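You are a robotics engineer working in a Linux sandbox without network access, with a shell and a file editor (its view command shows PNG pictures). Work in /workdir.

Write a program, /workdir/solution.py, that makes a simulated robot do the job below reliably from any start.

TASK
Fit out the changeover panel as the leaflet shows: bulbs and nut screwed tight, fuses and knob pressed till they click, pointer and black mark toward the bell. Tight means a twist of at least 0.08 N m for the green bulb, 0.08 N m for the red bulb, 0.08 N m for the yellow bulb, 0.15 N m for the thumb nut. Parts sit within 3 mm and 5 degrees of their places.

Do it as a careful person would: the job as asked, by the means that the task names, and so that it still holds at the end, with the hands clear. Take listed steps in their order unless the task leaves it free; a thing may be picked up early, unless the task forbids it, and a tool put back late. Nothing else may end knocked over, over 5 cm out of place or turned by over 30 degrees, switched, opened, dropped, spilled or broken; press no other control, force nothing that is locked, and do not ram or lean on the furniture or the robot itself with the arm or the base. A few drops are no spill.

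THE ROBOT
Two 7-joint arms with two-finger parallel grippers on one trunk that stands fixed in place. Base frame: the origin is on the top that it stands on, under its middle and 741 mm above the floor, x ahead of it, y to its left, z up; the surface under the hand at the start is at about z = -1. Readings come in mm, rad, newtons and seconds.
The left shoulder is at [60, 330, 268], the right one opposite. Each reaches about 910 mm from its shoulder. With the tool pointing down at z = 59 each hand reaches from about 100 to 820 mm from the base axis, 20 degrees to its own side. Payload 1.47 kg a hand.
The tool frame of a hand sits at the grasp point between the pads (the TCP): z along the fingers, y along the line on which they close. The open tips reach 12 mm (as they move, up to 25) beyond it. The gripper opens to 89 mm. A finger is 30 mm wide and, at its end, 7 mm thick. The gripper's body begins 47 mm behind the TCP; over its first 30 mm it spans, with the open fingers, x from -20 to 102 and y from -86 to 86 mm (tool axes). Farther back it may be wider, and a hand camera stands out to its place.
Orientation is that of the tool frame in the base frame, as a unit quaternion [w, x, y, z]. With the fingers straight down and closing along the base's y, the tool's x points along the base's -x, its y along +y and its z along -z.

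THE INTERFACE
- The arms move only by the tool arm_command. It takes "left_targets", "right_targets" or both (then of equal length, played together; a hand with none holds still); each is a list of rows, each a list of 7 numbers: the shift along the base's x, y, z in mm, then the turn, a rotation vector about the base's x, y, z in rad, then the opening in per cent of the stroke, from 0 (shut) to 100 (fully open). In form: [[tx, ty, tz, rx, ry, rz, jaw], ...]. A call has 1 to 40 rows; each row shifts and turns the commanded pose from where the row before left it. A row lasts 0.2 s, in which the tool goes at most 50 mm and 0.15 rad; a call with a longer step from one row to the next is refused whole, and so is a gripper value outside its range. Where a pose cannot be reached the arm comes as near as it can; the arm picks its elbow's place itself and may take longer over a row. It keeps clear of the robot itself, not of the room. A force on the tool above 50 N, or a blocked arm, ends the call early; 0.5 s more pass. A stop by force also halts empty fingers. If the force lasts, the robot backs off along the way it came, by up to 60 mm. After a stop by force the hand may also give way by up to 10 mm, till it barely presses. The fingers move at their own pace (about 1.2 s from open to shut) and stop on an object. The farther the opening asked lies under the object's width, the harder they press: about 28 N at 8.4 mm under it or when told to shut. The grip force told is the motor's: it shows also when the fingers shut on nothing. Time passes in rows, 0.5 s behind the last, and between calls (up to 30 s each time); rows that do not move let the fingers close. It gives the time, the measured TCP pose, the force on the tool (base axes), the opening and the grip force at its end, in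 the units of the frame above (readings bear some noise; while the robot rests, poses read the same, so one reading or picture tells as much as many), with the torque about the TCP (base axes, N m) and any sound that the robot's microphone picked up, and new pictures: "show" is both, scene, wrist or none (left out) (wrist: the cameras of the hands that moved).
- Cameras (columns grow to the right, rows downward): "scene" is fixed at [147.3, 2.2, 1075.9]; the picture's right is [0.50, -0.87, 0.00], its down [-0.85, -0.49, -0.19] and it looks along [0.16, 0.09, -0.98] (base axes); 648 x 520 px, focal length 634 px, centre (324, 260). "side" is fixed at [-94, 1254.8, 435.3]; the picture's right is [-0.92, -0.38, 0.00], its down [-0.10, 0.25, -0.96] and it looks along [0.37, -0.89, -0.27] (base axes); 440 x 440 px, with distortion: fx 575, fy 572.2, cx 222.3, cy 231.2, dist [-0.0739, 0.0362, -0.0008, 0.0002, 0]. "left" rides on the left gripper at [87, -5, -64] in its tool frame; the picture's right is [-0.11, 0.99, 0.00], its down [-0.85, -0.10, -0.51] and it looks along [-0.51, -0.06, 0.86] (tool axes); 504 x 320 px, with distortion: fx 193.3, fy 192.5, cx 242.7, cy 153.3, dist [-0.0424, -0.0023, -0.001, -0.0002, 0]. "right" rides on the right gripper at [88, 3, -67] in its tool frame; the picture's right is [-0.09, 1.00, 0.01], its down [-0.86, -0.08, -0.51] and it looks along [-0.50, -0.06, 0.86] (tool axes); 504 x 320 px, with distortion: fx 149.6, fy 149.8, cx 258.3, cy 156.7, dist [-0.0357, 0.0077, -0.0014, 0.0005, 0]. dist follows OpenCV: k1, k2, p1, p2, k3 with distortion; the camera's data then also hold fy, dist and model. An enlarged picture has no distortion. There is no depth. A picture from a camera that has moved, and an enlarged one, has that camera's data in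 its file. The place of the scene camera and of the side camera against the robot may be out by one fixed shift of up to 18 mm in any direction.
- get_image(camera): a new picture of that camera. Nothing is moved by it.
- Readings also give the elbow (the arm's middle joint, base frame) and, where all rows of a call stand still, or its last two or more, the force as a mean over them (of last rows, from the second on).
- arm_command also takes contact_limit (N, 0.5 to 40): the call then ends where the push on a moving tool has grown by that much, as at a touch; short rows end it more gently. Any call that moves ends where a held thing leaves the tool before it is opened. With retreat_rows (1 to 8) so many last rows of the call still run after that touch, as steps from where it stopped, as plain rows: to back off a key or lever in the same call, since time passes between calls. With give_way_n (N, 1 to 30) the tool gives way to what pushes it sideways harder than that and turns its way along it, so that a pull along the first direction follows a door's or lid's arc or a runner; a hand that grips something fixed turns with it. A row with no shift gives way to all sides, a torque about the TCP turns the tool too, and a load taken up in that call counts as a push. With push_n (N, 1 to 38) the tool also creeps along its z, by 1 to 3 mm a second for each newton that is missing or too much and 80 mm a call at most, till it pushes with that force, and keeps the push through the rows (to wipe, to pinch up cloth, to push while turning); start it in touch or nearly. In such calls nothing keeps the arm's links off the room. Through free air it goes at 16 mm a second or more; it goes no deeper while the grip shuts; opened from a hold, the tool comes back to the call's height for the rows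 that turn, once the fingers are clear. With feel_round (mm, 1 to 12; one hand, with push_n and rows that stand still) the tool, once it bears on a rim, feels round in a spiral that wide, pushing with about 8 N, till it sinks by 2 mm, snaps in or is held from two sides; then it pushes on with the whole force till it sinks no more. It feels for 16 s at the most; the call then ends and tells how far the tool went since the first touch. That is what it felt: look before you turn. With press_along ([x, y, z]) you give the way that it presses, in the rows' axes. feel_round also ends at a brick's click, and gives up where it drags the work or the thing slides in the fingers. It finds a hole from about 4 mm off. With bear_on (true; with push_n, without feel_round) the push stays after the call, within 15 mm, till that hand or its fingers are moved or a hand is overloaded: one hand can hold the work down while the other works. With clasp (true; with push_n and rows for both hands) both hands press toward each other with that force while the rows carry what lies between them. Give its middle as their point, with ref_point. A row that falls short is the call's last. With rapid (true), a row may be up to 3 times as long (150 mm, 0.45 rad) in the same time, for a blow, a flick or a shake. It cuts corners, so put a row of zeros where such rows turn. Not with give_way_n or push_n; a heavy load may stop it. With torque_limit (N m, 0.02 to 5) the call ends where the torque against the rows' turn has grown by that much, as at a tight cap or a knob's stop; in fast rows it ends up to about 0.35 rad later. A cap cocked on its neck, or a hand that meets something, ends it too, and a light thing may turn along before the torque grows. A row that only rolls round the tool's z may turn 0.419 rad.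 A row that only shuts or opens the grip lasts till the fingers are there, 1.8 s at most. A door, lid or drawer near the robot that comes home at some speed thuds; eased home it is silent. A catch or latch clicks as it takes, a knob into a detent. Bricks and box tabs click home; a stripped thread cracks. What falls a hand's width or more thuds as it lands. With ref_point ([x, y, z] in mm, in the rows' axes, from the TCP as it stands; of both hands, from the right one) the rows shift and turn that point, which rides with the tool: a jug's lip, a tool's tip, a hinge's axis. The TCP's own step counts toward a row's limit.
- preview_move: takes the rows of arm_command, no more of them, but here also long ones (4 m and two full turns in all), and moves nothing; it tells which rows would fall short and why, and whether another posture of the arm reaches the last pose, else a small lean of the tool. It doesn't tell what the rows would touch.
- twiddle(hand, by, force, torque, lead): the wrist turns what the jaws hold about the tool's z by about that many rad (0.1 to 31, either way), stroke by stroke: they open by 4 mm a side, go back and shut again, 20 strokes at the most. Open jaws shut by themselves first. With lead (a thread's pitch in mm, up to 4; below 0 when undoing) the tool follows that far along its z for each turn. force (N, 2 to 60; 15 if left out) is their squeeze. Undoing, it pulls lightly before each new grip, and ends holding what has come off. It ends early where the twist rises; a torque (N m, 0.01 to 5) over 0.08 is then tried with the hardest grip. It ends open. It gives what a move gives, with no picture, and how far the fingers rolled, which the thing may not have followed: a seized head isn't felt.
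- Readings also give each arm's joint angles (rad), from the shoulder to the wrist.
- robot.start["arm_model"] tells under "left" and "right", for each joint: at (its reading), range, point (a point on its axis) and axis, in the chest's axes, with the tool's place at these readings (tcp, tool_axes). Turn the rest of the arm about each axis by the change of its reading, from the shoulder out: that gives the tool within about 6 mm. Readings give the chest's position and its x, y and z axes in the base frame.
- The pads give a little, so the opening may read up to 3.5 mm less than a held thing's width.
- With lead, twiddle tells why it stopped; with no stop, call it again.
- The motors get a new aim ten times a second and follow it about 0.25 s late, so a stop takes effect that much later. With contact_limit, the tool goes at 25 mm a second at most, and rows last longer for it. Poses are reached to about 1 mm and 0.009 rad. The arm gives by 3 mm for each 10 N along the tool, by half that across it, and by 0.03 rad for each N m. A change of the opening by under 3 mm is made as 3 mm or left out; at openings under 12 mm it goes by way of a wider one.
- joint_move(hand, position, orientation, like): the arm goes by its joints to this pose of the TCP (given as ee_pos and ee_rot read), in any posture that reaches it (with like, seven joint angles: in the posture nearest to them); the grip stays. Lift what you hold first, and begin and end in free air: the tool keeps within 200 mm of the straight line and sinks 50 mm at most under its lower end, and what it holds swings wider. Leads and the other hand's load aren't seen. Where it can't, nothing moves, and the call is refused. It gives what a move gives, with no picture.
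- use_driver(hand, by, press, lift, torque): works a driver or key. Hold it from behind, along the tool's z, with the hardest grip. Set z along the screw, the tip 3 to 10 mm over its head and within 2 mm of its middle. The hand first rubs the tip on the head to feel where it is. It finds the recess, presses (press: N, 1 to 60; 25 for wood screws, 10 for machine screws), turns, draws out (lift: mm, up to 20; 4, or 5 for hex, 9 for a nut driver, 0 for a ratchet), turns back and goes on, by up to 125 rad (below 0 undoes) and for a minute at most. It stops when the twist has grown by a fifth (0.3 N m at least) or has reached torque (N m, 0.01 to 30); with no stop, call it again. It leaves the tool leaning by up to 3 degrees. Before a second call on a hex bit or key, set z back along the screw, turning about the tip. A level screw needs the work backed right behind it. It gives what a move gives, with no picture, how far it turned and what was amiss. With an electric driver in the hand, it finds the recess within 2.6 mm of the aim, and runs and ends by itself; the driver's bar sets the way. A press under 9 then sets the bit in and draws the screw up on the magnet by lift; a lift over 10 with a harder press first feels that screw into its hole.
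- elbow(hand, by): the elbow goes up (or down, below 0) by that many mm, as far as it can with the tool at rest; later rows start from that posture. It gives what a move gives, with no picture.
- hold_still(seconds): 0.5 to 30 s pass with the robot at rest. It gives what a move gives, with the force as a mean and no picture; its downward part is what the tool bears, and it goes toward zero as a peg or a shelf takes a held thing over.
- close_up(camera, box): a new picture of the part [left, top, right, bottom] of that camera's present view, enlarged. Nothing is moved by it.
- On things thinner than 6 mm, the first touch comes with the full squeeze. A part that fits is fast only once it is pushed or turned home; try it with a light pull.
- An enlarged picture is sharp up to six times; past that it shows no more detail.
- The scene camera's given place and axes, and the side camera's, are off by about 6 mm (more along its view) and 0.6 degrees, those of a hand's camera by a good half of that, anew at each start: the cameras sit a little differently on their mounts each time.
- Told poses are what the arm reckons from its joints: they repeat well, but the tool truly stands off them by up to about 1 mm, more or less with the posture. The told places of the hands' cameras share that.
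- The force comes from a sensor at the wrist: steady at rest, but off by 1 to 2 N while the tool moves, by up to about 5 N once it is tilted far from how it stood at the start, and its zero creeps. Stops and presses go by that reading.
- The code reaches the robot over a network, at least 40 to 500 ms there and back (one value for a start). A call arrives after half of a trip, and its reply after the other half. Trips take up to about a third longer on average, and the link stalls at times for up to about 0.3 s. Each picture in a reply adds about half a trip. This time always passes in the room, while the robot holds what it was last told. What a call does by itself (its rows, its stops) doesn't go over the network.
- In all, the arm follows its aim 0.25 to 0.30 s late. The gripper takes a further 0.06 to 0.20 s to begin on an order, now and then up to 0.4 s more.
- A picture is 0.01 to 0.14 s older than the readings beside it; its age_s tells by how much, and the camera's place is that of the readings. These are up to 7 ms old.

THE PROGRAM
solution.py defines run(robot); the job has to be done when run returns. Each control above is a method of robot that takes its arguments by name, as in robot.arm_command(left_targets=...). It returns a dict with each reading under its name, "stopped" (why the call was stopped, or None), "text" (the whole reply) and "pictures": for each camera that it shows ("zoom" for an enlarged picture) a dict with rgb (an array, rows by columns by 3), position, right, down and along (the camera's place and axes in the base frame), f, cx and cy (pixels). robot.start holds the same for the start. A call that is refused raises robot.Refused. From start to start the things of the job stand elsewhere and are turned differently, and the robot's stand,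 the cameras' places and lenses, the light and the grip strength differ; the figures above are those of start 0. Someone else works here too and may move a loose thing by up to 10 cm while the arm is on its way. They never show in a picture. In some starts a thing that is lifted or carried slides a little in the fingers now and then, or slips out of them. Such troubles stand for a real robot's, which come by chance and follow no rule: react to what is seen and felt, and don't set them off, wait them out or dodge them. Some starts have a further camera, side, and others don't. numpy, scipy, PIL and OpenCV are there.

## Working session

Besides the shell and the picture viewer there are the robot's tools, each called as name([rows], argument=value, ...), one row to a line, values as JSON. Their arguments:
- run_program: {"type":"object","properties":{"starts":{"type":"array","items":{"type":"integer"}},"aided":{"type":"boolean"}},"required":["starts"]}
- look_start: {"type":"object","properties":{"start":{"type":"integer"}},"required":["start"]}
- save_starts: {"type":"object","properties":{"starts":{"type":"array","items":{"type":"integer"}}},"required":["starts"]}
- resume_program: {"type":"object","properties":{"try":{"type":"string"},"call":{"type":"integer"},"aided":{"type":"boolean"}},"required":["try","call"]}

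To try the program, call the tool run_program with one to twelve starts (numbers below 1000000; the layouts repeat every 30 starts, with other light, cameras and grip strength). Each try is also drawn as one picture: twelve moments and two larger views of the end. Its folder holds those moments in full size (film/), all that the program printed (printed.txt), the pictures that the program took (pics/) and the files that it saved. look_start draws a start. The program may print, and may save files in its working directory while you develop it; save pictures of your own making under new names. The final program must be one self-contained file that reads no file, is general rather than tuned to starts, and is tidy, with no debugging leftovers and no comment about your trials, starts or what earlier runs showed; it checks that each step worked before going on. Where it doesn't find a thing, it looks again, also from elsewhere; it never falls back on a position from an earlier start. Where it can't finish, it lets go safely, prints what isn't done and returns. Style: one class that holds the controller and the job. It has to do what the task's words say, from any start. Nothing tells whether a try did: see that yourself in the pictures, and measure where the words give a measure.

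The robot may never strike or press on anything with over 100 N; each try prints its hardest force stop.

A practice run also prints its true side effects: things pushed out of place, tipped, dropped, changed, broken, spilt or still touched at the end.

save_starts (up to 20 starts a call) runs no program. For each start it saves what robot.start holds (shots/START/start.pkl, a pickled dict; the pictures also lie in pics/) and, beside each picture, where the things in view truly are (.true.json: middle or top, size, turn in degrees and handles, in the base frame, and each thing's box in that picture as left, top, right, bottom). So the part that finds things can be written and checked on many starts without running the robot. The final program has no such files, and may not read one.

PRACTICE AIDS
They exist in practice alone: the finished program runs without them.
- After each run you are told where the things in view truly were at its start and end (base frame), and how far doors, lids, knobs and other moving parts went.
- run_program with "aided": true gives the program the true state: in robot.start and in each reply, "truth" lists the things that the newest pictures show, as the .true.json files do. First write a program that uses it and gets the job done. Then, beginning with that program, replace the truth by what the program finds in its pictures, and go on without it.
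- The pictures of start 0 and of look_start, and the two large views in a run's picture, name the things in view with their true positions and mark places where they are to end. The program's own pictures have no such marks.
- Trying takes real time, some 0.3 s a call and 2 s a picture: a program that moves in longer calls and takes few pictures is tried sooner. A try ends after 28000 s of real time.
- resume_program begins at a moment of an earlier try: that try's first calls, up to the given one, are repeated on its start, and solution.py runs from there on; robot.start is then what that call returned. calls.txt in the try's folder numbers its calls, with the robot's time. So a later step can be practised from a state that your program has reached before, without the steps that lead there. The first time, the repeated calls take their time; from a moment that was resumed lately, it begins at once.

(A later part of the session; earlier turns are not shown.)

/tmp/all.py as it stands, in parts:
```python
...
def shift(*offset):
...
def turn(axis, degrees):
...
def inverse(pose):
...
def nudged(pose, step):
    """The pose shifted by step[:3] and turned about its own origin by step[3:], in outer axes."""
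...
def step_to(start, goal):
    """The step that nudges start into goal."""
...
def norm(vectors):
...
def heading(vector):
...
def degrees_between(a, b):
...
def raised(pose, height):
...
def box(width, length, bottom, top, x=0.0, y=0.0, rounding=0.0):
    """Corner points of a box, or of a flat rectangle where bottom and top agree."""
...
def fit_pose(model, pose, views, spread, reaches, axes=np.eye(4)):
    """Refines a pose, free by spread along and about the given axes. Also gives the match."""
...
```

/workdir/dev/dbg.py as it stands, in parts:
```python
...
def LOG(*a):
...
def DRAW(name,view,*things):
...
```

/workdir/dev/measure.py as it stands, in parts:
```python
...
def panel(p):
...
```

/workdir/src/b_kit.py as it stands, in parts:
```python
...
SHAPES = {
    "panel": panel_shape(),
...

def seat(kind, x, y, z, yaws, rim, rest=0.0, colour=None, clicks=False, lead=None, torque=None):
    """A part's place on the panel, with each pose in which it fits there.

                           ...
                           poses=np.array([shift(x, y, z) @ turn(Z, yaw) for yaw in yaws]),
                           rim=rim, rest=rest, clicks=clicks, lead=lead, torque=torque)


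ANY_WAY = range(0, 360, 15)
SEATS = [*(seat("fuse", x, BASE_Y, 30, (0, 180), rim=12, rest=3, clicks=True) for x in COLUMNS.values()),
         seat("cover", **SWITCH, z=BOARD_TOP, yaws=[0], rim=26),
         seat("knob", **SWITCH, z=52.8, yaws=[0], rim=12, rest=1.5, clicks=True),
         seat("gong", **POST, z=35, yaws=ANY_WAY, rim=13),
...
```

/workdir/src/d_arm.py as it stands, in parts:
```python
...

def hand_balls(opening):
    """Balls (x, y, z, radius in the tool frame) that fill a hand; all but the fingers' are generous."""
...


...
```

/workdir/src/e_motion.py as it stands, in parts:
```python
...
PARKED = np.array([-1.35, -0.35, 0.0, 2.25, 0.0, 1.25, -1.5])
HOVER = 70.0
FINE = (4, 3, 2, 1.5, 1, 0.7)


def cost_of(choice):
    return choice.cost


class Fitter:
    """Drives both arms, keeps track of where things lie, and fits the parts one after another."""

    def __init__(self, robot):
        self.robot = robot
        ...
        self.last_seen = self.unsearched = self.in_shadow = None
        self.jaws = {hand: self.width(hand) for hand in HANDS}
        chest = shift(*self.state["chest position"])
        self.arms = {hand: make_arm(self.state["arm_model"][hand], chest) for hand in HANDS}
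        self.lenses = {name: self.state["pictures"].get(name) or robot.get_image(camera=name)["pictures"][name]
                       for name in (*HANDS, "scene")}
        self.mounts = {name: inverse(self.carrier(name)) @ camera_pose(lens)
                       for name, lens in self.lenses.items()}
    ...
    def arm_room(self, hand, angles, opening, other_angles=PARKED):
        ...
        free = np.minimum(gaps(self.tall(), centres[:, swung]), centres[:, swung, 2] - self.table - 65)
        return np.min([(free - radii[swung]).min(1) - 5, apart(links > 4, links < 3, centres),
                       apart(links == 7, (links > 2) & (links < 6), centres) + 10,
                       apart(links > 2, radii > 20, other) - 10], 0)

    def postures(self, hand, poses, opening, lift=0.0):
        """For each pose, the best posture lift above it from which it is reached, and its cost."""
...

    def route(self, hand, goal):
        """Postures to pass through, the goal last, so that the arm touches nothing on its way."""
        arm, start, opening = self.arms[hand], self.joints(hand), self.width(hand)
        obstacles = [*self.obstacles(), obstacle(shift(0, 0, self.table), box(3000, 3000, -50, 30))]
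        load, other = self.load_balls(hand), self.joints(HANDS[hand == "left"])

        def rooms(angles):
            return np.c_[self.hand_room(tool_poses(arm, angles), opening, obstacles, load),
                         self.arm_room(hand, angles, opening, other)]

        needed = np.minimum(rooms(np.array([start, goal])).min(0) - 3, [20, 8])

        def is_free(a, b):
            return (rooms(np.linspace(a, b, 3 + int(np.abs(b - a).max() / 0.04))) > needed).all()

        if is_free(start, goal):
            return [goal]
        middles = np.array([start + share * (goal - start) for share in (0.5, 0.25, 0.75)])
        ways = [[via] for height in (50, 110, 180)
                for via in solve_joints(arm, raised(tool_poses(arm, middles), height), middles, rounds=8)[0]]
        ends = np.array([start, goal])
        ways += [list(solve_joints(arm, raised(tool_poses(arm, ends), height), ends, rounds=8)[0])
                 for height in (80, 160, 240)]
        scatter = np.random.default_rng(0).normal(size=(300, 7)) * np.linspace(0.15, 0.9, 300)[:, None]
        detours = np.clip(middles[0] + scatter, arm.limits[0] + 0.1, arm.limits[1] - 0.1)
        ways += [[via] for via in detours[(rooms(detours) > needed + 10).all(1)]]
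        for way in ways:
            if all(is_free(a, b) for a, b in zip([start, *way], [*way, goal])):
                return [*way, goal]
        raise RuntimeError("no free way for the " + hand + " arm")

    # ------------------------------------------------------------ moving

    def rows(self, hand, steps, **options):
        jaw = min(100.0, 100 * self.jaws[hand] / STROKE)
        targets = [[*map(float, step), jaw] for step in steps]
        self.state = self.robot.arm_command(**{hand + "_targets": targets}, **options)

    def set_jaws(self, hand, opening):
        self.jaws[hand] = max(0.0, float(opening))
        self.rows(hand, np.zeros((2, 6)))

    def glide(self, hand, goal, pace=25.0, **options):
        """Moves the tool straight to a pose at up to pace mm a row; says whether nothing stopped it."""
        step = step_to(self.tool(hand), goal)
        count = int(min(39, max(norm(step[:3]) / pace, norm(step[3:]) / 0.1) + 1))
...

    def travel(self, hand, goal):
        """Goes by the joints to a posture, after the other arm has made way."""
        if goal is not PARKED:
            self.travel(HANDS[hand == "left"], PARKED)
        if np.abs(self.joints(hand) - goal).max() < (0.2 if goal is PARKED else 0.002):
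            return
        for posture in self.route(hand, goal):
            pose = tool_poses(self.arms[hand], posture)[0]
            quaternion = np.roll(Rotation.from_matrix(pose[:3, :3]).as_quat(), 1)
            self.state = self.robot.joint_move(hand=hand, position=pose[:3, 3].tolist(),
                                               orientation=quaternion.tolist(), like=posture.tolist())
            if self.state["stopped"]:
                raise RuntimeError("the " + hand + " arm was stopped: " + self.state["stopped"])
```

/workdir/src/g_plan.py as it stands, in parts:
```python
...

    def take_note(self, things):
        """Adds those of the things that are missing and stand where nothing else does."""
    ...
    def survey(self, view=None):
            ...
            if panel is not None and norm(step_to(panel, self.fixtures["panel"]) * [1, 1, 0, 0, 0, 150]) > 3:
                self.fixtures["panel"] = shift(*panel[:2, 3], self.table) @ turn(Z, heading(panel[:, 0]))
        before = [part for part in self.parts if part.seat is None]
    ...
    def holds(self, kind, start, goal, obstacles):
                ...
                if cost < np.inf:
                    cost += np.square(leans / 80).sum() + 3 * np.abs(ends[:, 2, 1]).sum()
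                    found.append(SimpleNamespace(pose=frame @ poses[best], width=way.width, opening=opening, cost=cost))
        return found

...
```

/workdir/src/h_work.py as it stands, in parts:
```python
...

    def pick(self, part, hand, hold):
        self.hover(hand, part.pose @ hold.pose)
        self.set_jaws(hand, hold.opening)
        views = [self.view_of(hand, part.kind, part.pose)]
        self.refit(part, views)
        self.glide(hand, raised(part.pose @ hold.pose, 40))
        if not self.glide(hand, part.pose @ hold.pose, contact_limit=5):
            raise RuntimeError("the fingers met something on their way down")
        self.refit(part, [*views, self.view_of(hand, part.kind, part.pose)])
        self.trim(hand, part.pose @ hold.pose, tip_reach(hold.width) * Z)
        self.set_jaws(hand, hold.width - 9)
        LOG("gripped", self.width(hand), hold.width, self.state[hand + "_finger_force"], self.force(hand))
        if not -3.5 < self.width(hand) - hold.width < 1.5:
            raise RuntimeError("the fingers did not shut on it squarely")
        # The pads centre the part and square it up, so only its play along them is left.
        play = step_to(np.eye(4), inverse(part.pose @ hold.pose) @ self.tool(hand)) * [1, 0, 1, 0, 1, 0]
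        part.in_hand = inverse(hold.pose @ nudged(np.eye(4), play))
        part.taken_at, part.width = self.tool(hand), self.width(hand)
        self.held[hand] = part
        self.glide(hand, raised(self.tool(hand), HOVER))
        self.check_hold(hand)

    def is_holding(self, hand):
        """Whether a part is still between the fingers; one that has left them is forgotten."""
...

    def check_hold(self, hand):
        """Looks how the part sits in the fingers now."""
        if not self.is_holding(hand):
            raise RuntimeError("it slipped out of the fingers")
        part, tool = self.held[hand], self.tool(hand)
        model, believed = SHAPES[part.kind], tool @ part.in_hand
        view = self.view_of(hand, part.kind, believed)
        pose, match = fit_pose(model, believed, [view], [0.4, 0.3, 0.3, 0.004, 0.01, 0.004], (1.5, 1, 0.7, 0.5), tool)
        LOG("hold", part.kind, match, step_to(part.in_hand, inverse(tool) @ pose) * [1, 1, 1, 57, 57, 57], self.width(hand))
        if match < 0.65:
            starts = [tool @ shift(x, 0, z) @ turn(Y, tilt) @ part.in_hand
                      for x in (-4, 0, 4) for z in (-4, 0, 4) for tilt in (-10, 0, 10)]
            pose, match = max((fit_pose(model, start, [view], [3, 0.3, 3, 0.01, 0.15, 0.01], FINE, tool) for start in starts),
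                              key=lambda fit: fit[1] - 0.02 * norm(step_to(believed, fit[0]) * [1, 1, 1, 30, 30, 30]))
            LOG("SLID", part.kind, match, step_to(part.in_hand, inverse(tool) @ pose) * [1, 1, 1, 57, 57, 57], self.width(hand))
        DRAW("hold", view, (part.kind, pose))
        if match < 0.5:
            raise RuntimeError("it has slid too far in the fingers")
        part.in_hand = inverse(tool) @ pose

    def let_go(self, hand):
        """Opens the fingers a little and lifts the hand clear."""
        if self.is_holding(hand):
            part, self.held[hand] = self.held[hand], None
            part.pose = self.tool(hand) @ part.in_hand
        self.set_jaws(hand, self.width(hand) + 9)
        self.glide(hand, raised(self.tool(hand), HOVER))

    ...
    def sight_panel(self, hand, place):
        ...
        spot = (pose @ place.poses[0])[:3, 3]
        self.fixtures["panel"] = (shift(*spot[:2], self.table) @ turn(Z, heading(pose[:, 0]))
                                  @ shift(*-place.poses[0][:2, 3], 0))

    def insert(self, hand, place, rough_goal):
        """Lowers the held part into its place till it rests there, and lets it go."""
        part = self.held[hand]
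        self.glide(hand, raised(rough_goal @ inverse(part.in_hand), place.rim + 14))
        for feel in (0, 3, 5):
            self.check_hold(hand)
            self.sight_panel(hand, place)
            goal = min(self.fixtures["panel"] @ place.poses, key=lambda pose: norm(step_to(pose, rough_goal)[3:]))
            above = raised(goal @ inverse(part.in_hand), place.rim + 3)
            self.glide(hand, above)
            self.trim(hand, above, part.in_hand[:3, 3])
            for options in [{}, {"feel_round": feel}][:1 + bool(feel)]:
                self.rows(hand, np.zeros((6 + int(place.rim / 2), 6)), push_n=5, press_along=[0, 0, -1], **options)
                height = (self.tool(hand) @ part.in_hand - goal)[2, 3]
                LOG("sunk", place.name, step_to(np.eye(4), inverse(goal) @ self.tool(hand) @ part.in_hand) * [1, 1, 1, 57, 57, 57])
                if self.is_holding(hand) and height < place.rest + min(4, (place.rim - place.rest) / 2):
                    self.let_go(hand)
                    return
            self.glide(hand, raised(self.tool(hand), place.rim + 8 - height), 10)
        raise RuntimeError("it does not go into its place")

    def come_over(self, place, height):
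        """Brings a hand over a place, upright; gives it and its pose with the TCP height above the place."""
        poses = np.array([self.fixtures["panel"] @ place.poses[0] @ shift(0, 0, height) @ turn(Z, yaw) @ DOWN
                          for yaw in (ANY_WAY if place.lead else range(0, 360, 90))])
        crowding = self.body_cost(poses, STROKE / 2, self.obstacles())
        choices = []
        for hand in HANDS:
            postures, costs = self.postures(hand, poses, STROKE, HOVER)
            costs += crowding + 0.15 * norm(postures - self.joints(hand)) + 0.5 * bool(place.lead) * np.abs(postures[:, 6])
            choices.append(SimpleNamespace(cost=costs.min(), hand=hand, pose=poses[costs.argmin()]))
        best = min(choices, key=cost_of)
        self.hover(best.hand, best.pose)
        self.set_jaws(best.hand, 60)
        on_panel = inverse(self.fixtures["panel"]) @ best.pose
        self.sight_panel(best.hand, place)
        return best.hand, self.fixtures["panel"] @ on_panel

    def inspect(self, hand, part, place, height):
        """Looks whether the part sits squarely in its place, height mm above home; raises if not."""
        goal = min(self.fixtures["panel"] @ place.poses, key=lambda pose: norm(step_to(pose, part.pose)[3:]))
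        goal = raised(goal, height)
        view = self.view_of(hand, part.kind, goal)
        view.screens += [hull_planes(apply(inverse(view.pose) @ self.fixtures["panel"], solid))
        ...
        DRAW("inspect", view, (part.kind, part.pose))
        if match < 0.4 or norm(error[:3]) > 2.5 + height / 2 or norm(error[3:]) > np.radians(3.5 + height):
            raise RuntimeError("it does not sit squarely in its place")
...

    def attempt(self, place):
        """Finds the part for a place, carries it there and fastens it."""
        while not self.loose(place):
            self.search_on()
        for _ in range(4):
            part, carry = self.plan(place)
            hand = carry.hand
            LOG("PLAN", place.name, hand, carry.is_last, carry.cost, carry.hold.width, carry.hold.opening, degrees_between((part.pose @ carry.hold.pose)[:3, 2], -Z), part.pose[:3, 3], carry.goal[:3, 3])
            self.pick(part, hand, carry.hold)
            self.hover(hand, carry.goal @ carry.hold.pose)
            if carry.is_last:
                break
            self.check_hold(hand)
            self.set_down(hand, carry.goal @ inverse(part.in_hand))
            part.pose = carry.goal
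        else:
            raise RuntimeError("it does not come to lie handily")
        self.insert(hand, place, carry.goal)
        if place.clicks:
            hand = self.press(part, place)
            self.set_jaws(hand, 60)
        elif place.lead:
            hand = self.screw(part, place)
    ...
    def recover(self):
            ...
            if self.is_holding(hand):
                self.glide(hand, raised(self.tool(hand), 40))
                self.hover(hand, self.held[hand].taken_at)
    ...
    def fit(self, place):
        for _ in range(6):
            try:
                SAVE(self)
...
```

```bash
cd /workdir && cat > dev/ed.py <<'EOF'
def sub(fn,old,new,n=1):
    p='/workdir/'+fn; s=open(p).read()
    assert s.count(old)>=1,(fn,old[:60]); assert n==0 or s.count(old)==n,(fn,'count',s.count(old),old[:60])
    open(p,'w').write(s.replace(old,new))
def redef(fn,name,new):
    "replace a function or method (up to the next blank line followed by a line of <= its indentation)"
    import re
    p='/workdir/'+fn; L=open(p).read().split('\n')
    i=[k for k,l in enumerate(L) if re.match(r'(    )?def '+name+r'\(',l)]; assert len(i)==1,(name,i); i=i[0]
    ind=len(L[i])-len(L[i].lstrip()); j=i+1
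    while j<len(L) and (not L[j].strip() or len(L[j])-len(L[j].lstrip())>ind): j+=1
    if new:
        while not L[j-1].strip(): j-=1
    L[i:j]=new.strip('\n').split('\n') if new else []
    open(p,'w').write('\n'.join(L))
EOF
python3 - <<'EOF'
exec(open('/workdir/dev/ed.py').read())
M='src/e_motion.py'
sub(M,'''        self.jaws = {hand: self.width(hand) for hand in HANDS}
''','''        self.jaws = {hand: self.width(hand) for hand in HANDS}
        self.aims = {hand: self.tool(hand) for hand in HANDS}
        self.sounds = []
        self.setbacks = 0
        self.chance = np.random.default_rng(0)
''')
redef(M,'heard','''
    def record(self, hand, reply, aim):
        """Keeps a move's readings, the sounds heard in it and the pose that the hand is now told to hold."""
        self.state = reply
        self.sounds += re.findall("snap|click|pop", " ".join(re.findall("heard:.*", reply["text"])))
        is_off = aim is None or norm(step_to(aim, self.tool(hand)) * [1, 1, 1, 100, 100, 100]) > 2
        self.aims[hand] = self.tool(hand) if is_off and (aim is None or reply["stopped"]) else aim
''')
sub(M,'''        return np.min([(free - radii[swung]).min(1) - 5, apart(links > 4, links < 3, centres),
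                       apart(links == 7, (links > 2) & (links < 6), centres) + 10,
                       apart(links > 2, radii > 20, other) - 10], 0)''','''        return np.min([(free - radii[swung]).min(1) - 5,
                       apart((links > 4) & (links < 7), links < 3, centres) - 26,
                       apart(links == 7, links < 3, centres) - 22,
                       apart(links == 7, (links > 2) & (links < 6), centres) + 10,
                       apart(links > 2, radii > 20, other) - 20], 0)''')
redef(M,'route','''
    def route(self, hand, goal):
        """Postures to pass through, the goal last, so that the arm touches nothing on its way."""
        arm, start, opening = self.arms[hand], self.joints(hand), self.width(hand)
        obstacles = [*self.obstacles(), obstacle(shift(0, 0, self.table), box(3000, 3000, -50, 30))]
        load, other = self.load_balls(hand), self.joints(HANDS[hand == "left"])

        def rooms(angles):
            return np.c_[self.hand_room(tool_poses(arm, angles), opening, obstacles, load),
                         self.arm_room(hand, angles, opening, other)]

        ends = np.array([start, goal])
        needed = np.minimum(rooms(ends).min(0) - 3, [22, 10])

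        def is_free(a, b):
            return (rooms(np.linspace(a, b, 3 + int(np.abs(b - a).max() / 0.04))) > needed).all()

        def lifted(angles, height):
            return list(solve_joints(arm, raised(tool_poses(arm, angles), height), angles, rounds=8)[0])

        middles = np.array([start + share * (goal - start) for share in (0.5, 0.25, 0.75)])
        ways = [[], *([via] for height in (50, 110, 180) for via in lifted(middles, height)),
                *(lifted(ends, height) for height in (80, 160, 240))]
        scatter = self.chance.normal(size=(300, 7)) * np.linspace(0.15, 0.9, 300)[:, None]
        detours = np.clip(middles[0] + scatter, arm.limits[0] + 0.1, arm.limits[1] - 0.1)
        ways += [[via] for via in detours[(rooms(detours) > needed + 10).all(1)]]
        for way in ways:
            legs = list(zip([start, *way], [*way, goal]))
            if all(is_free(a, b) for a, b in legs):
                return [posture for a, b in legs for posture in straight_legs(arm, a, b)]
        raise RuntimeError("no free way for the " + hand + " arm")
''')
sub('src/d_arm.py','''def hand_balls(''','''def straight_legs(arm, start, goal):
    """Postures up to the goal, so close together that the tool swings and sinks little between them."""
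    track = tool_poses(arm, np.linspace(start, goal, 21))[:, :3, 3]
    swing = norm(track - np.linspace(track[0], track[-1], 21)).max()
    if swing < 120 and track[:, 2].min() > min(track[0, 2], track[-1, 2]) - 25:
        return [goal]
    return straight_legs(arm, start, (start + goal) / 2) + straight_legs(arm, (start + goal) / 2, goal)


def hand_balls(''')
redef(M,'rows','''
    def rows(self, hand, steps, **options):
        """Moves the tool by steps. With options it goes straight down, and the readings tell how far."""
        jaw = min(100.0, 100 * self.jaws[hand] / STROKE)
        targets = [[*map(float, step), jaw] for step in steps]
        reply = self.robot.arm_command(**{hand + "_targets": targets}, **options)
        aim = nudged(self.aims[hand], np.sum(steps, 0))
        if options:
            aim[2, 3] = reply[hand + "_ee_pos"][2]
        self.record(hand, reply, None if "feel_round" in options else aim)
''')
sub(M,'step = step_to(self.tool(hand), goal)','step = step_to(self.aims[hand], goal)')
redef(M,'trim','''
    def lift(self, hand, height, pace=25.0):
        self.glide(hand, raised(self.aims[hand], height), pace)

    def push(self, hand, force, unloaded, count=6, **options):
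        """Bears straight down with a force, giving way to what the force has gained sideways over unloaded."""
        steps = np.zeros((count, 6))
        aside = (self.force(hand) - unloaded)[:2]
        if norm(aside) > 1.5 and not options:
            steps[0, :2] = GIVE * aside
        self.rows(hand, steps, push_n=force, press_along=[0, 0, -1], **options)
''')
sub(M,'HOVER = 70.0\n','HOVER = 70.0\nGIVE = 0.15  # mm by which the arm yields sideways to each newton\n')
redef(M,'travel','''
    def travel(self, hand, goal):
        """Goes by the joints to a posture, after the other arm has made way, and comes to rest there."""
        if goal is not PARKED:
            self.travel(HANDS[hand == "left"], PARKED)
        if np.abs(self.joints(hand) - goal).max() < (0.2 if goal is PARKED else 0.002):
            return
        for posture in self.route(hand, goal):
            pose = tool_poses(self.arms[hand], posture)[0]
            quaternion = np.roll(Rotation.from_matrix(pose[:3, :3]).as_quat(), 1)
            self.record(hand, self.robot.joint_move(hand=hand, position=pose[:3, 3].tolist(), like=posture.tolist(),
                                                    orientation=quaternion.tolist()), pose)
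            if self.state["stopped"]:
                raise RuntimeError(self.state["stopped"])
        self.rows(hand, np.zeros((1, 6)))
''')
W='src/h_work.py'
redef(W,'pick','''
    def pick(self, part, hand, hold):
        self.hover(hand, part.pose @ hold.pose)
        self.set_jaws(hand, hold.opening)
        views = [self.view_of(hand, part.kind, part.pose)]
        self.refit(part, views)
        self.glide(hand, raised(part.pose @ hold.pose, 40))
        if not self.glide(hand, part.pose @ hold.pose, contact_limit=5):
            raise RuntimeError("the fingers met something on their way down")
        self.refit(part, [*views, self.view_of(hand, part.kind, part.pose)])
        self.glide(hand, part.pose @ hold.pose)
        self.set_jaws(hand, hold.width - 9)
        LOG("gripped", self.width(hand), hold.width, self.state[hand + "_finger_force"], self.force(hand))
        if not -3.5 < self.width(hand) - hold.width < 1.5:
            raise RuntimeError("the fingers did not shut on it squarely")
        # The pads centre the part and square it up, so only its play along them is left.
        play = step_to(np.eye(4), inverse(part.pose @ hold.pose) @ self.tool(hand)) * [1, 0, 1, 0, 1, 0]
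        part.in_hand = inverse(hold.pose @ nudged(np.eye(4), play))
        part.taken_at, part.width = self.tool(hand), self.width(hand)
        self.held[hand] = part
        self.lift(hand, HOVER)
        self.check_hold(hand)
''')
redef(W,'check_hold','''
    def check_hold(self, hand):
        """Looks how the part sits in the fingers now."""
        if not self.is_holding(hand):
            raise RuntimeError("it slipped out of the fingers")
        part, tool = self.held[hand], self.tool(hand)
        model, believed = SHAPES[part.kind], tool @ part.in_hand
        view = self.view_of(hand, part.kind, believed)
        pose, match = fit_pose(model, believed, [view], [0.4, 0.3, 0.3, 0.004, 0.01, 0.004], (1.5, 1, 0.7, 0.5), tool)
        LOG("hold", part.kind, match, step_to(part.in_hand, inverse(tool) @ pose) * [1, 1, 1, 57, 57, 57], self.width(hand))
        if match < 0.8:
            starts = [tool @ shift(x, 0, z) @ turn(Y, tilt) @ part.in_hand
                      for x in (-4, 0, 4) for z in (-4, 0, 4) for tilt in (-10, 0, 10)]
            slid = max((fit_pose(model, start, [view], [3, 0.3, 3, 0.01, 0.15, 0.01], FINE, tool) for start in starts),
                       key=lambda fit: fit[1] - 0.01 * norm(step_to(believed, fit[0]) * [1, 1, 1, 30, 30, 30]))
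            if slid[1] > match + 0.05:
                pose, match = slid
                LOG("SLID", part.kind, match, step_to(part.in_hand, inverse(tool) @ pose) * [1, 1, 1, 57, 57, 57], self.width(hand))
        DRAW("hold", view, (part.kind, pose))
        if match < 0.45:
            raise RuntimeError("it has slid too far in the fingers")
        part.in_hand = inverse(tool) @ pose
''')
sub(W,'''        self.set_jaws(hand, self.width(hand) + 9)
        self.glide(hand, raised(self.tool(hand), HOVER))''','''        self.set_jaws(hand, self.width(hand) + 9)
        self.lift(hand, HOVER)''')
sub(W,'''        self.fixtures["panel"] = (shift(*spot[:2], self.table) @ turn(Z, heading(pose[:, 0]))
                                  @ shift(*-place.poses[0][:2, 3], 0))''','''        self.move_panel(shift(*spot[:2], self.table) @ turn(Z, heading(pose[:, 0])) @ shift(*-place.poses[0][:2, 3], 0))''')
redef(W,'insert','''
    def insert(self, hand, place, rough_goal):
        """Lowers the held part into its place till it rests there, and lets it go."""
        part = self.held[hand]
        self.glide(hand, raised(rough_goal @ inverse(part.in_hand), place.rim + 14))
        for feel in (0, 2, 4):
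            self.check_hold(hand)
            self.sight_panel(hand, place)
            goal = self.home_of(place, rough_goal)
            self.glide(hand, raised(goal @ inverse(part.in_hand), place.rim + 3))
            unloaded = self.force(hand)
            self.sounds = part.sounds = []
            for options in [{}, {"feel_round": feel}][:1 + bool(feel)]:
                self.push(hand, place.push, unloaded, 6 + int(place.rim / 2), **options)
                height = (self.tool(hand) @ part.in_hand - goal)[2, 3]
                LOG("sunk", place.name, step_to(np.eye(4), inverse(goal) @ self.tool(hand) @ part.in_hand) * [1, 1, 1, 57, 57, 57])
                if self.is_holding(hand) and height < place.rest + min(4, (place.rim - place.rest) / 2):
                    part.seat = place
                    if place.clicks and degrees_between(self.tool(hand)[:3, 2], -Z) < 20:
                        self.click_home(hand, part, unloaded)
                    self.push(hand, 2, unloaded, 4)
                    self.let_go(hand)
                    return
            self.lift(hand, place.rim + 12 - height, 10)
        raise RuntimeError("it does not go into its place")

    def home_of(self, place, pose):
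        """Of the poses in which a part fits a place, the one that is turned least from the given one."""
        return min(self.fixtures["panel"] @ place.poses, key=lambda home: norm(step_to(home, pose)[3:]))

    def click_home(self, hand, part, unloaded):
        """Bears down harder and harder till the part clicks, then eases off."""
        for force in (14, 20, 26, 32, 38, 38, 38):
            self.push(hand, force, unloaded)
            if has_clicked(part):
                break
        for force in (14, 4):
            self.push(hand, force, unloaded, 4)
''')
sub(W,'''        goal = min(self.fixtures["panel"] @ place.poses, key=lambda pose: norm(step_to(pose, part.pose)[3:]))
        goal = raised(goal, height)
''','''        goal = raised(self.home_of(place, part.pose), height)
''')
sub(W,'''        if match < 0.4 or norm(error[:3]) > 2.5 + height / 2 or norm(error[3:]) > np.radians(3.5 + height):''','''        if match < 0.45:
            self.forget(part)
            raise RuntimeError("it is not in its place")
        if norm(error[:3]) > 2.5 + height or norm(error[3:]) > np.radians(4.5 + height):''')
redef(W,'press','''
    def press(self, hand, part, home):
        """Presses a part that rests in its place with shut fingers till it clicks."""
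        self.set_jaws(hand, 0)
        self.glide(hand, raised(home, part.seat.rim + 5))
        unloaded = self.force(hand)
        self.push(hand, 6, unloaded, 12)
        LOG("touch", (self.tool(hand) - home)[2, 3])
        self.click_home(hand, part, unloaded)
        LOG("pressed", (self.tool(hand) - home)[2, 3])
        self.glide(hand, raised(home, HOVER))
        self.set_jaws(hand, 60)
        if not has_clicked(part):
            raise RuntimeError("it did not click home")
''')
redef(W,'screw','''
    def screw(self, hand, part, home):
        """Takes a part that rests in its place from above and turns it till it is tight."""
        place = part.seat
        self.set_jaws(hand, GRIPS[part.kind][0].width + 14)
        self.glide(hand, raised(home, 45))
        if not self.glide(hand, raised(home, place.rest), contact_limit=5):
            raise RuntimeError("the fingers met something on their way down")
        for _ in range(4):
            self.record(hand, self.robot.twiddle(hand=hand, by=31, torque=place.torque, lead=place.lead), None)
            if self.state["stopped"]:
                break
        is_tight = "rose to the torque" in (self.state["stopped"] or "")
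        LOG("screwed", (self.tool(hand) - home)[2, 3])
        self.lift(hand, HOVER)
        if not is_tight:
            raise RuntimeError("it did not come tight")

    def fasten(self, hand, part):
        """Screws or presses home a part that rests in its place, and looks whether it sits there well."""
        place = part.seat
        if place.lead or place.clicks and not has_clicked(part) or hand is None:
            way = GRIPS[part.kind][0]
            hand, home = self.come_over(place, way.face[:, 2].min() + tip_reach(way.width) if place.lead
                                        else SHAPES[part.kind].points[:, 2].max() + tip_reach(0))
            self.inspect(hand, part, place, place.rest)
            if place.lead:
                self.screw(hand, part, home)
            elif place.clicks and not has_clicked(part):
                self.press(hand, part, home)
        self.inspect(hand, part, place, 0.0)
''')
redef(W,'attempt','''
    def attempt(self, place):
        """Finds the part for a place, carries it there and fastens it."""
        for part in self.parts:
            if part.seat is place:
                return self.fasten(None, part)
        while not self.loose(place):
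            self.search_on()
        for _ in range(4):
            part, carry = self.plan(place)
            hand = carry.hand
            LOG("PLAN", place.name, hand, carry.is_last, carry.cost, carry.hold.width, carry.hold.opening, degrees_between((part.pose @ carry.hold.pose)[:3, 2], -Z), part.pose[:3, 3], carry.goal[:3, 3])
            self.pick(part, hand, carry.hold)
            self.hover(hand, carry.goal @ carry.hold.pose)
            if carry.is_last:
                self.insert(hand, place, carry.goal)
                return self.fasten(hand, part)
            self.check_hold(hand)
            self.set_down(hand, carry.goal @ inverse(part.in_hand))
            part.pose = carry.goal
        raise RuntimeError("it does not come to lie handily")
''')
sub(W,'self.glide(hand, raised(self.tool(hand), 40))','self.lift(hand, 40)')
sub(W,'for _ in range(6):\n            try:','for self.setbacks in range(6):\n            try:')
sub(M,'''def cost_of(choice):
    return choice.cost
''','''def cost_of(choice):
    return choice.cost


def has_clicked(part):
    """Whether the last sound since a part came into its place was that of its catch taking."""
    return part.sounds[-1:] in (["snap"], ["click"])
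''')
sub('src/g_plan.py','''                self.fixtures["panel"] = shift(*panel[:2, 3], self.table) @ turn(Z, heading(panel[:, 0]))''','''                self.move_panel(shift(*panel[:2, 3], self.table) @ turn(Z, heading(panel[:, 0])))''')
sub('src/g_plan.py','''    def take_note(''','''    def move_panel(self, pose):
        for part in self.parts:
            if part.seat is not None:
                part.pose = pose @ inverse(self.fixtures["panel"]) @ part.pose
        self.fixtures["panel"] = pose

    def take_note(''')
sub('src/g_plan.py','''                    cost += np.square(leans / 80).sum() + 3 * np.abs(ends[:, 2, 1]).sum()
''','''                    cost += np.square(leans / 80).sum() + 3 * np.abs(ends[:, 2, 1]).sum()
                    cost += max(0, self.setbacks - 1) * self.chance.random()
''')
K='src/b_kit.py'
sub(K,'rest=0.0, colour=None,','rest=0.0, push=5, colour=None,')
sub(K,'rim=rim, rest=rest,','rim=rim, rest=rest, push=push,')
sub(K,'rim=12, rest=3, clicks','rim=12, rest=6, push=14, clicks')
sub(K,'rim=12, rest=1.5, clicks','rim=12, rest=1.5, push=9, clicks')
EOF
sed -i 's/^CAP_REAL,CAP_SIM=.*/CAP_REAL,CAP_SIM=2100,1600/' dev/dbg.py
./build.sh dev/dbg.py dev/main.py; cat > dev/sl.sh <<'EOF'
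#!/bin/bash
# short log
cat /workdir/runs/$1/log.txt | sed -E "s/ +> (arm_command|joint_move) (left|right) (\{[^}]*\}) \[[^]]*, ([-0-9.]+)\] F (\[[^]]*\]) T \[[^]]*\] w ([0-9.]+) [0-9.]+/ > \3 z\4 F\5 w\6/; s/  +/ /g; s/'//g; s/; the commanded pose is now the measured one//" | grep -v "contact_limit.*\[\]$\|\] found \|^ \[\|\] calib\|\] leaflet\|\] tin\|\] tea" | cut -c1-${2:-190}
EOF
```

```text
(no output)
```

run_program(starts=[0,1,3,7,4,9])

```text
start 0: the program ran to its end; ended at 1600 s after 1022 calls; force stops 1, the hardest at 203 N; side effects: none; picture: runs/019_start0/film.png
truly, at the start (base frame, mm): changeover panel middle [299.0, 65.0, 32.0], turned -85.0 degrees; switch cover middle [336.0, -282.0, 14.0], turned -85.0 degrees; bell gong middle [373.0, -163.0, 9.0], turned -20.0 degrees; green bulb middle [171.0, 485.0, 13.0], turned 104.0 degrees; red bulb middle [458.0, 123.0, 13.0], turned 81.0 degrees; yellow bulb middle [470.0, 228.0, 13.0], turned -108.0 degrees; porcelain fuse middle [287.0, 487.0, 10.0], turned -21.0 degrees; porcelain fuse middle [455.0, 320.0, 10.0], turned -84.0 degrees; porcelain fuse middle [485.0, 424.0, 10.0], turned 40.0 degrees; pointer knob middle [160.0, -250.0, 10.0], turned 38.0 degrees; thumb nut middle [434.0, -318.0, 6.0], turned -46.0 degrees; bulb block middle [275.0, 310.0, 11.0], turned -82.0 degrees; grooved block middle [242.0, 382.0, 9.0], turned -82.0 degrees; leaflet middle [624.0, 162.0, 132.0], turned -87.0 degrees; istikan tea glass middle [571.0, 607.0, 44.0], turned -29.0 degrees
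truly, at the end (base frame, mm): changeover panel middle [299.0, 65.0, 32.0], turned -85.0 degrees; switch cover middle [258.0, -47.0, 36.0], turned -85.0 degrees; bell gong middle [371.0, -37.0, 44.0], turned -14.0 degrees; green bulb middle [171.0, 485.0, 13.0], turned 104.0 degrees; red bulb middle [458.0, 123.0, 13.0], turned 81.0 degrees; yellow bulb middle [470.0, 228.0, 13.0], turned -108.0 degrees; porcelain fuse middle [244.0, 118.0, 47.0], turned -84.0 degrees; porcelain fuse middle [250.0, 52.0, 48.0], turned -84.0 degrees; porcelain fuse middle [238.0, 185.0, 47.0], turned -85.0 degrees; pointer knob middle [260.0, -47.0, 63.0], turned -85.0 degrees; thumb nut middle [428.0, -101.0, 10.0], turned -15.0 degrees; leaflet middle [624.0, 162.0, 132.0], turned -87.0 degrees; bulb block middle [275.0, 310.0, 11.0], turned -82.0 degrees; grooved block middle [242.0, 382.0, 9.0], turned -82.0 degrees; broad beans tin middle [681.0, -402.0, 53.0], turned -121.0 degrees
nut: stopped (right hand): the held thing left the tool; the commanded pose is now the measured one
nut: the part is nowhere to be seen
nut: the part is nowhere to be seen
nut: the part is nowhere to be seen
nut: the part is nowhere to be seen
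CRASH = self.robot.arm_command(**{hand + "_targets": targets}, **options)
  File "solution.py", line 1524, in call
    if time.time()-_T0>CAP_REAL or (_F[0] and _F[0].state['time']>CAP_SIM): raise Cap()
                                                                            ^^^^^^^^^^^
<run_path>.Cap

start 1: the program ran to its end; ended at 397 s after 234 calls; force stops 0; side effects: none; picture: runs/019_start1/film.png
truly, at the start (base frame, mm): changeover panel middle [373.0, -145.0, 27.0], turned -80.0 degrees; switch cover middle [539.0, -366.0, 9.0], turned -111.0 degrees; bell gong middle [400.0, -419.0, 4.0], turned -108.0 degrees; green bulb middle [506.0, -6.0, 8.0], turned -25.0 degrees; red bulb middle [533.0, -134.0, 8.0], turned -107.0 degrees; yellow bulb middle [190.0, 230.0, 8.0], turned -149.0 degrees; porcelain fuse middle [189.0, -60.0, 5.0], turned 115.0 degrees; porcelain fuse middle [74.0, 72.0, 5.0], turned 59.0 degrees; porcelain fuse middle [518.0, 171.0, 5.0], turned 35.0 degrees; pointer knob middle [205.0, -389.0, 5.0], turned -11.0 degrees; thumb nut middle [457.0, -482.0, 1.0], turned -162.0 degrees; bulb block middle [361.0, 94.0, 6.0], turned -81.0 degrees; leaflet middle [693.0, -96.0, 127.0], turned -84.0 degrees; grooved block middle [320.0, 162.0, 4.0], turned -80.0 degrees; broad beans tin middle [801.0, -577.0, 48.0], turned -95.0 degrees
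truly, at the end (base frame, mm): changeover panel middle [373.0, -145.0, 27.0], turned -80.0 degrees; switch cover middle [539.0, -366.0, 9.0], turned -111.0 degrees; bell gong middle [400.0, -419.0, 4.0], turned -108.0 degrees; green bulb middle [506.0, -6.0, 8.0], turned -25.0 degrees; red bulb middle [533.0, -134.0, 8.0], turned -107.0 degrees; yellow bulb middle [190.0, 230.0, 8.0], turned -149.0 degrees; porcelain fuse middle [188.0, -60.0, 5.0], turned 115.0 degrees; porcelain fuse middle [74.0, 72.0, 5.0], turned 59.0 degrees; porcelain fuse middle [518.0, 171.0, 5.0], turned 35.0 degrees; pointer knob middle [205.0, -389.0, 5.0], turned -11.0 degrees; thumb nut middle [457.0, -482.0, 1.0], turned -162.0 degrees
fuse: it found no way there; nothing moved
fuse: it found no way there; nothing moved
fuse: it found no way there; nothing moved
fuse: it found no way there; nothing moved
fuse: it found no way there; nothing moved
fuse: it found no way there; nothing moved
CRASH Traceback (most recent call last):
  File "solution.py", line 1563, in run
    f.work()
    ~~~~~~^^
  File "solution.py", line 1503, in work
    self.fit(place)
    ~~~~~~~~^^^^^^^
  File "solution.py", line 1488, in fit
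    raise RuntimeError("too many setbacks")
RuntimeError: too many setbacks

start 3: the program ran to its end; ended at 561 s after 273 calls; force stops 0; side effects: none; picture: runs/019_start3/film.png
truly, at the start (base frame, mm): changeover panel middle [296.0, 135.0, 32.0], turned -95.0 degrees; switch cover middle [292.0, -224.0, 14.0], turned 31.0 degrees; bell gong middle [376.0, -266.0, 9.0], turned -91.0 degrees; green bulb middle [441.0, 36.0, 13.0], turned -95.0 degrees; red bulb middle [520.0, 433.0, 13.0], turned 15.0 degrees; yellow bulb middle [470.0, 170.0, 13.0], turned -116.0 degrees; porcelain fuse middle [359.0, 549.0, 10.0], turned 160.0 degrees; porcelain fuse middle [479.0, 318.0, 10.0], turned -83.0 degrees; porcelain fuse middle [92.0, 220.0, 10.0], turned -67.0 degrees; pointer knob middle [446.0, -21.0, 10.0], turned -33.0 degrees; thumb nut middle [190.0, -210.0, 6.0], turned -79.0 degrees; leaflet middle [624.0, 98.0, 132.0], turned -93.0 degrees; grooved block middle [336.0, 468.0, 9.0], turned -102.0 degrees; bulb block middle [332.0, 376.0, 11.0], turned -105.0 degrees; istikan tea glass middle [659.0, 539.0, 45.0], turned -93.0 degrees; blue-rimmed tea saucer middle [659.0, 539.0, 9.0], turned -106.0 degrees
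truly, at the end (base frame, mm): changeover panel middle [296.0, 135.0, 32.0], turned -95.0 degrees; switch cover middle [292.0, -224.0, 14.0], turned 31.0 degrees; bell gong middle [376.0, -266.0, 9.0], turned -91.0 degrees; green bulb middle [441.0, 36.0, 13.0], turned -95.0 degrees; red bulb middle [520.0, 433.0, 13.0], turned 15.0 degrees; yellow bulb middle [470.0, 170.0, 13.0], turned -116.0 degrees; porcelain fuse middle [359.0, 549.0, 10.0], turned 160.0 degrees; porcelain fuse middle [257.0, 263.0, 47.0], turned 85.0 degrees; porcelain fuse middle [93.0, 220.0, 10.0], turned -64.0 degrees; pointer knob middle [446.0, -21.0, 10.0], turned -33.0 degrees; thumb nut middle [190.0, -210.0, 6.0], turned -79.0 degrees; grooved block middle [336.0, 468.0, 9.0], turned -102.0 degrees
fuse: it found no way there; nothing moved
fuse: it found no way there; nothing moved
fuse: it found no way there; nothing moved
fuse: it found no way there; nothing moved
fuse: it found no way there; nothing moved
fuse: it found no way there; nothing moved
CRASH Traceback (most recent call last):
  File "solution.py", line 1563, in run
    f.work()
    ~~~~~~^^
  File "solution.py", line 1503, in work
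    self.fit(place)
    ~~~~~~~~^^^^^^^
  File "solution.py", line 1488, in fit
    raise RuntimeError("too many setbacks")
RuntimeError: too many setbacks

start 7: the program ran to its end; ended at 1601 s after 911 calls; force stops 0; side effects: none; picture: runs/019_start7/film.png
truly, at the start (base frame, mm): changeover panel middle [309.0, -61.0, 26.0], turned -77.0 degrees; switch cover middle [432.0, -354.0, 9.0], turned 114.0 degrees; bell gong middle [301.0, -382.0, 4.0], turned -77.0 degrees; green bulb middle [482.0, -34.0, 8.0], turned 23.0 degrees; red bulb middle [463.0, 39.0, 8.0], turned 107.0 degrees; yellow bulb middle [87.0, 147.0, 8.0], turned 86.0 degrees; porcelain fuse middle [217.0, 331.0, 5.0], turned -90.0 degrees; porcelain fuse middle [450.0, 280.0, 5.0], turned 77.0 degrees; porcelain fuse middle [437.0, 189.0, 5.0], turned 44.0 degrees; pointer knob middle [348.0, -509.0, 4.0], turned 80.0 degrees; thumb nut middle [465.0, -259.0, 1.0], turned 127.0 degrees; bulb block middle [275.0, 161.0, 6.0], turned -77.0 degrees; leaflet middle [638.0, 44.0, 126.0], turned -79.0 degrees; grooved block middle [221.0, 256.0, 3.0], turned -70.0 degrees; istikan tea glass middle [555.0, 440.0, 39.0], turned -119.0 degrees; blue-rimmed tea saucer middle [555.0, 440.0, 3.0], turned -131.0 degrees
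truly, at the end (base frame, mm): changeover panel middle [309.0, -61.0, 26.0], turned -77.0 degrees; switch cover middle [284.0, -177.0, 31.0], turned -78.0 degrees; bell gong middle [301.0, -382.0, 4.0], turned -77.0 degrees; green bulb middle [482.0, -34.0, 8.0], turned 23.0 degrees; red bulb middle [463.0, 39.0, 8.0], turned 107.0 degrees; yellow bulb middle [87.0, 147.0, 8.0], turned 86.0 degrees; porcelain fuse middle [263.0, -80.0, 42.0], turned -77.0 degrees; porcelain fuse middle [233.0, 50.0, 42.0], turned -78.0 degrees; porcelain fuse middle [248.0, -15.0, 42.0], turned 102.0 degrees; pointer knob middle [348.0, -509.0, 4.0], turned 80.0 degrees; thumb nut middle [465.0, -259.0, 1.0], turned 127.0 degrees; broad beans tin middle [800.0, -476.0, 48.0], turned -20.0 degrees; scrap tray middle [54.0, 1029.0, 5.0], turned -77.0 degrees; tomato paste tin middle [476.0, 888.0, 51.0], turned -64.0 degrees
fuse: it no longer lies where it did
knob: the part is nowhere to be seen
knob: the part is nowhere to be seen
knob: the part is nowhere to be seen
CRASH "zoom"]
              ~~~~~~~~~~~~~~~~~~~^^^^^^^^^^^^^^^^^^^^^^^^^^
  File "solution.py", line 1524, in call
    if time.time()-_T0>CAP_REAL or (_F[0] and _F[0].state['time']>CAP_SIM): raise Cap()
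                                                                            ^^^^^^^^^^^
<run_path>.Cap

start 4: the program ran to its end; ended at 1279 s after 556 calls; force stops 0; side effects: none; picture: runs/019_start4/film.png
truly, at the start (base frame, mm): changeover panel middle [357.0, -85.0, 23.0], turned -72.0 degrees; switch cover middle [282.0, -467.0, 5.0], turned -92.0 degrees; bell gong middle [340.0, -354.0, 0.0], turned -164.0 degrees; green bulb middle [472.0, 205.0, 4.0], turned 20.0 degrees; red bulb middle [105.0, 158.0, 4.0], turned 120.0 degrees; yellow bulb middle [157.0, -43.0, 4.0], turned -99.0 degrees; porcelain fuse middle [167.0, 306.0, 1.0], turned 21.0 degrees; porcelain fuse middle [415.0, 328.0, 1.0], turned -63.0 degrees; porcelain fuse middle [304.0, 323.0, 1.0], turned -91.0 degrees; pointer knob middle [89.0, -192.0, 1.0], turned -177.0 degrees; thumb nut middle [474.0, -376.0, -3.0], turned 62.0 degrees; bulb block middle [283.0, 159.0, 2.0], turned -77.0 degrees; grooved block middle [291.0, 247.0, 0.0], turned -83.0 degrees; leaflet middle [656.0, -45.0, 123.0], turned -82.0 degrees
truly, at the end (base frame, mm): changeover panel middle [357.0, -85.0, 23.0], turned -72.0 degrees; switch cover middle [343.0, -203.0, 27.0], turned -72.0 degrees; bell gong middle [451.0, -168.0, 35.0], turned -57.0 degrees; green bulb middle [385.0, 55.0, 54.0], turned 161.0 degrees; red bulb middle [405.0, -9.0, 54.0], turned 119.0 degrees; yellow bulb middle [426.0, -72.0, 54.0], turned 127.0 degrees; porcelain fuse middle [313.0, -109.0, 38.0], turned -72.0 degrees; porcelain fuse middle [292.0, -46.0, 38.0], turned 108.0 degrees; porcelain fuse middle [271.0, 18.0, 38.0], turned 108.0 degrees; pointer knob middle [344.0, -203.0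, 54.0], turned -72.0 degrees; thumb nut middle [451.0, -168.0, 52.0], turned 133.0 degrees; scrap tray middle [141.0, 1040.0, 1.0], turned -81.0 degrees
knob: it no longer lies where it did
red bulb: no free way for the left arm
red bulb: no free way for the left arm
red bulb: no free way for the left arm

start 9: the program ran to its end; ended at 590 s after 291 calls; force stops 0; side effects: none; picture: runs/019_start9/film.png
truly, at the start (base frame, mm): changeover panel middle [348.0, -39.0, 29.0], turned -92.0 degrees; switch cover middle [429.0, -286.0, 12.0], turned 146.0 degrees; bell gong middle [400.0, -390.0, 7.0], turned 136.0 degrees; green bulb middle [242.0, 378.0, 11.0], turned 83.0 degrees; red bulb middle [188.0, 251.0, 11.0], turned 159.0 degrees; yellow bulb middle [386.0, 383.0, 11.0], turned 82.0 degrees; porcelain fuse middle [179.0, 133.0, 8.0], turned -98.0 degrees; porcelain fuse middle [476.0, 353.0, 8.0], turned 91.0 degrees; porcelain fuse middle [507.0, -16.0, 8.0], turned -67.0 degrees; pointer knob middle [330.0, -306.0, 7.0], turned -149.0 degrees; thumb nut middle [253.0, -337.0, 4.0], turned 120.0 degrees; bulb block middle [346.0, 202.0, 9.0], turned -104.0 degrees; leaflet middle [657.0, -46.0, 129.0], turned -91.0 degrees; grooved block middle [382.0, 281.0, 6.0], turned -98.0 degrees; istikan tea glass middle [675.0, 402.0, 42.0], turned -43.0 degrees
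truly, at the end (base frame, mm): changeover panel middle [348.0, -39.0, 29.0], turned -92.0 degrees; switch cover middle [429.0, -286.0, 12.0], turned 146.0 degrees; bell gong middle [400.0, -390.0, 7.0], turned 136.0 degrees; green bulb middle [242.0, 378.0, 11.0], turned 83.0 degrees; red bulb middle [188.0, 251.0, 11.0], turned 159.0 degrees; yellow bulb middle [386.0, 383.0, 11.0], turned 82.0 degrees; porcelain fuse middle [182.0, 136.0, 8.0], turned -96.0 degrees; porcelain fuse middle [303.0, 88.0, 45.0], turned -92.0 degrees; porcelain fuse middle [507.0, -16.0, 8.0], turned -67.0 degrees; pointer knob middle [330.0, -306.0, 7.0], turned -149.0 degrees; thumb nut middle [253.0, -337.0, 4.0], turned 120.0 degrees
fuse: it found no way there; nothing moved
fuse: it found no way there; nothing moved
fuse: it found no way there; nothing moved
fuse: it found no way there; nothing moved
fuse: it found no way there; nothing moved
fuse: it found no way there; nothing moved
CRASH Traceback (most recent call last):
  File "solution.py", line 1563, in run
    f.work()
    ~~~~~~^^
  File "solution.py", line 1503, in work
    self.fit(place)
    ~~~~~~~~^^^^^^^
  File "solution.py", line 1488, in fit
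    raise RuntimeError("too many setbacks")
RuntimeError: too many setbacks
```

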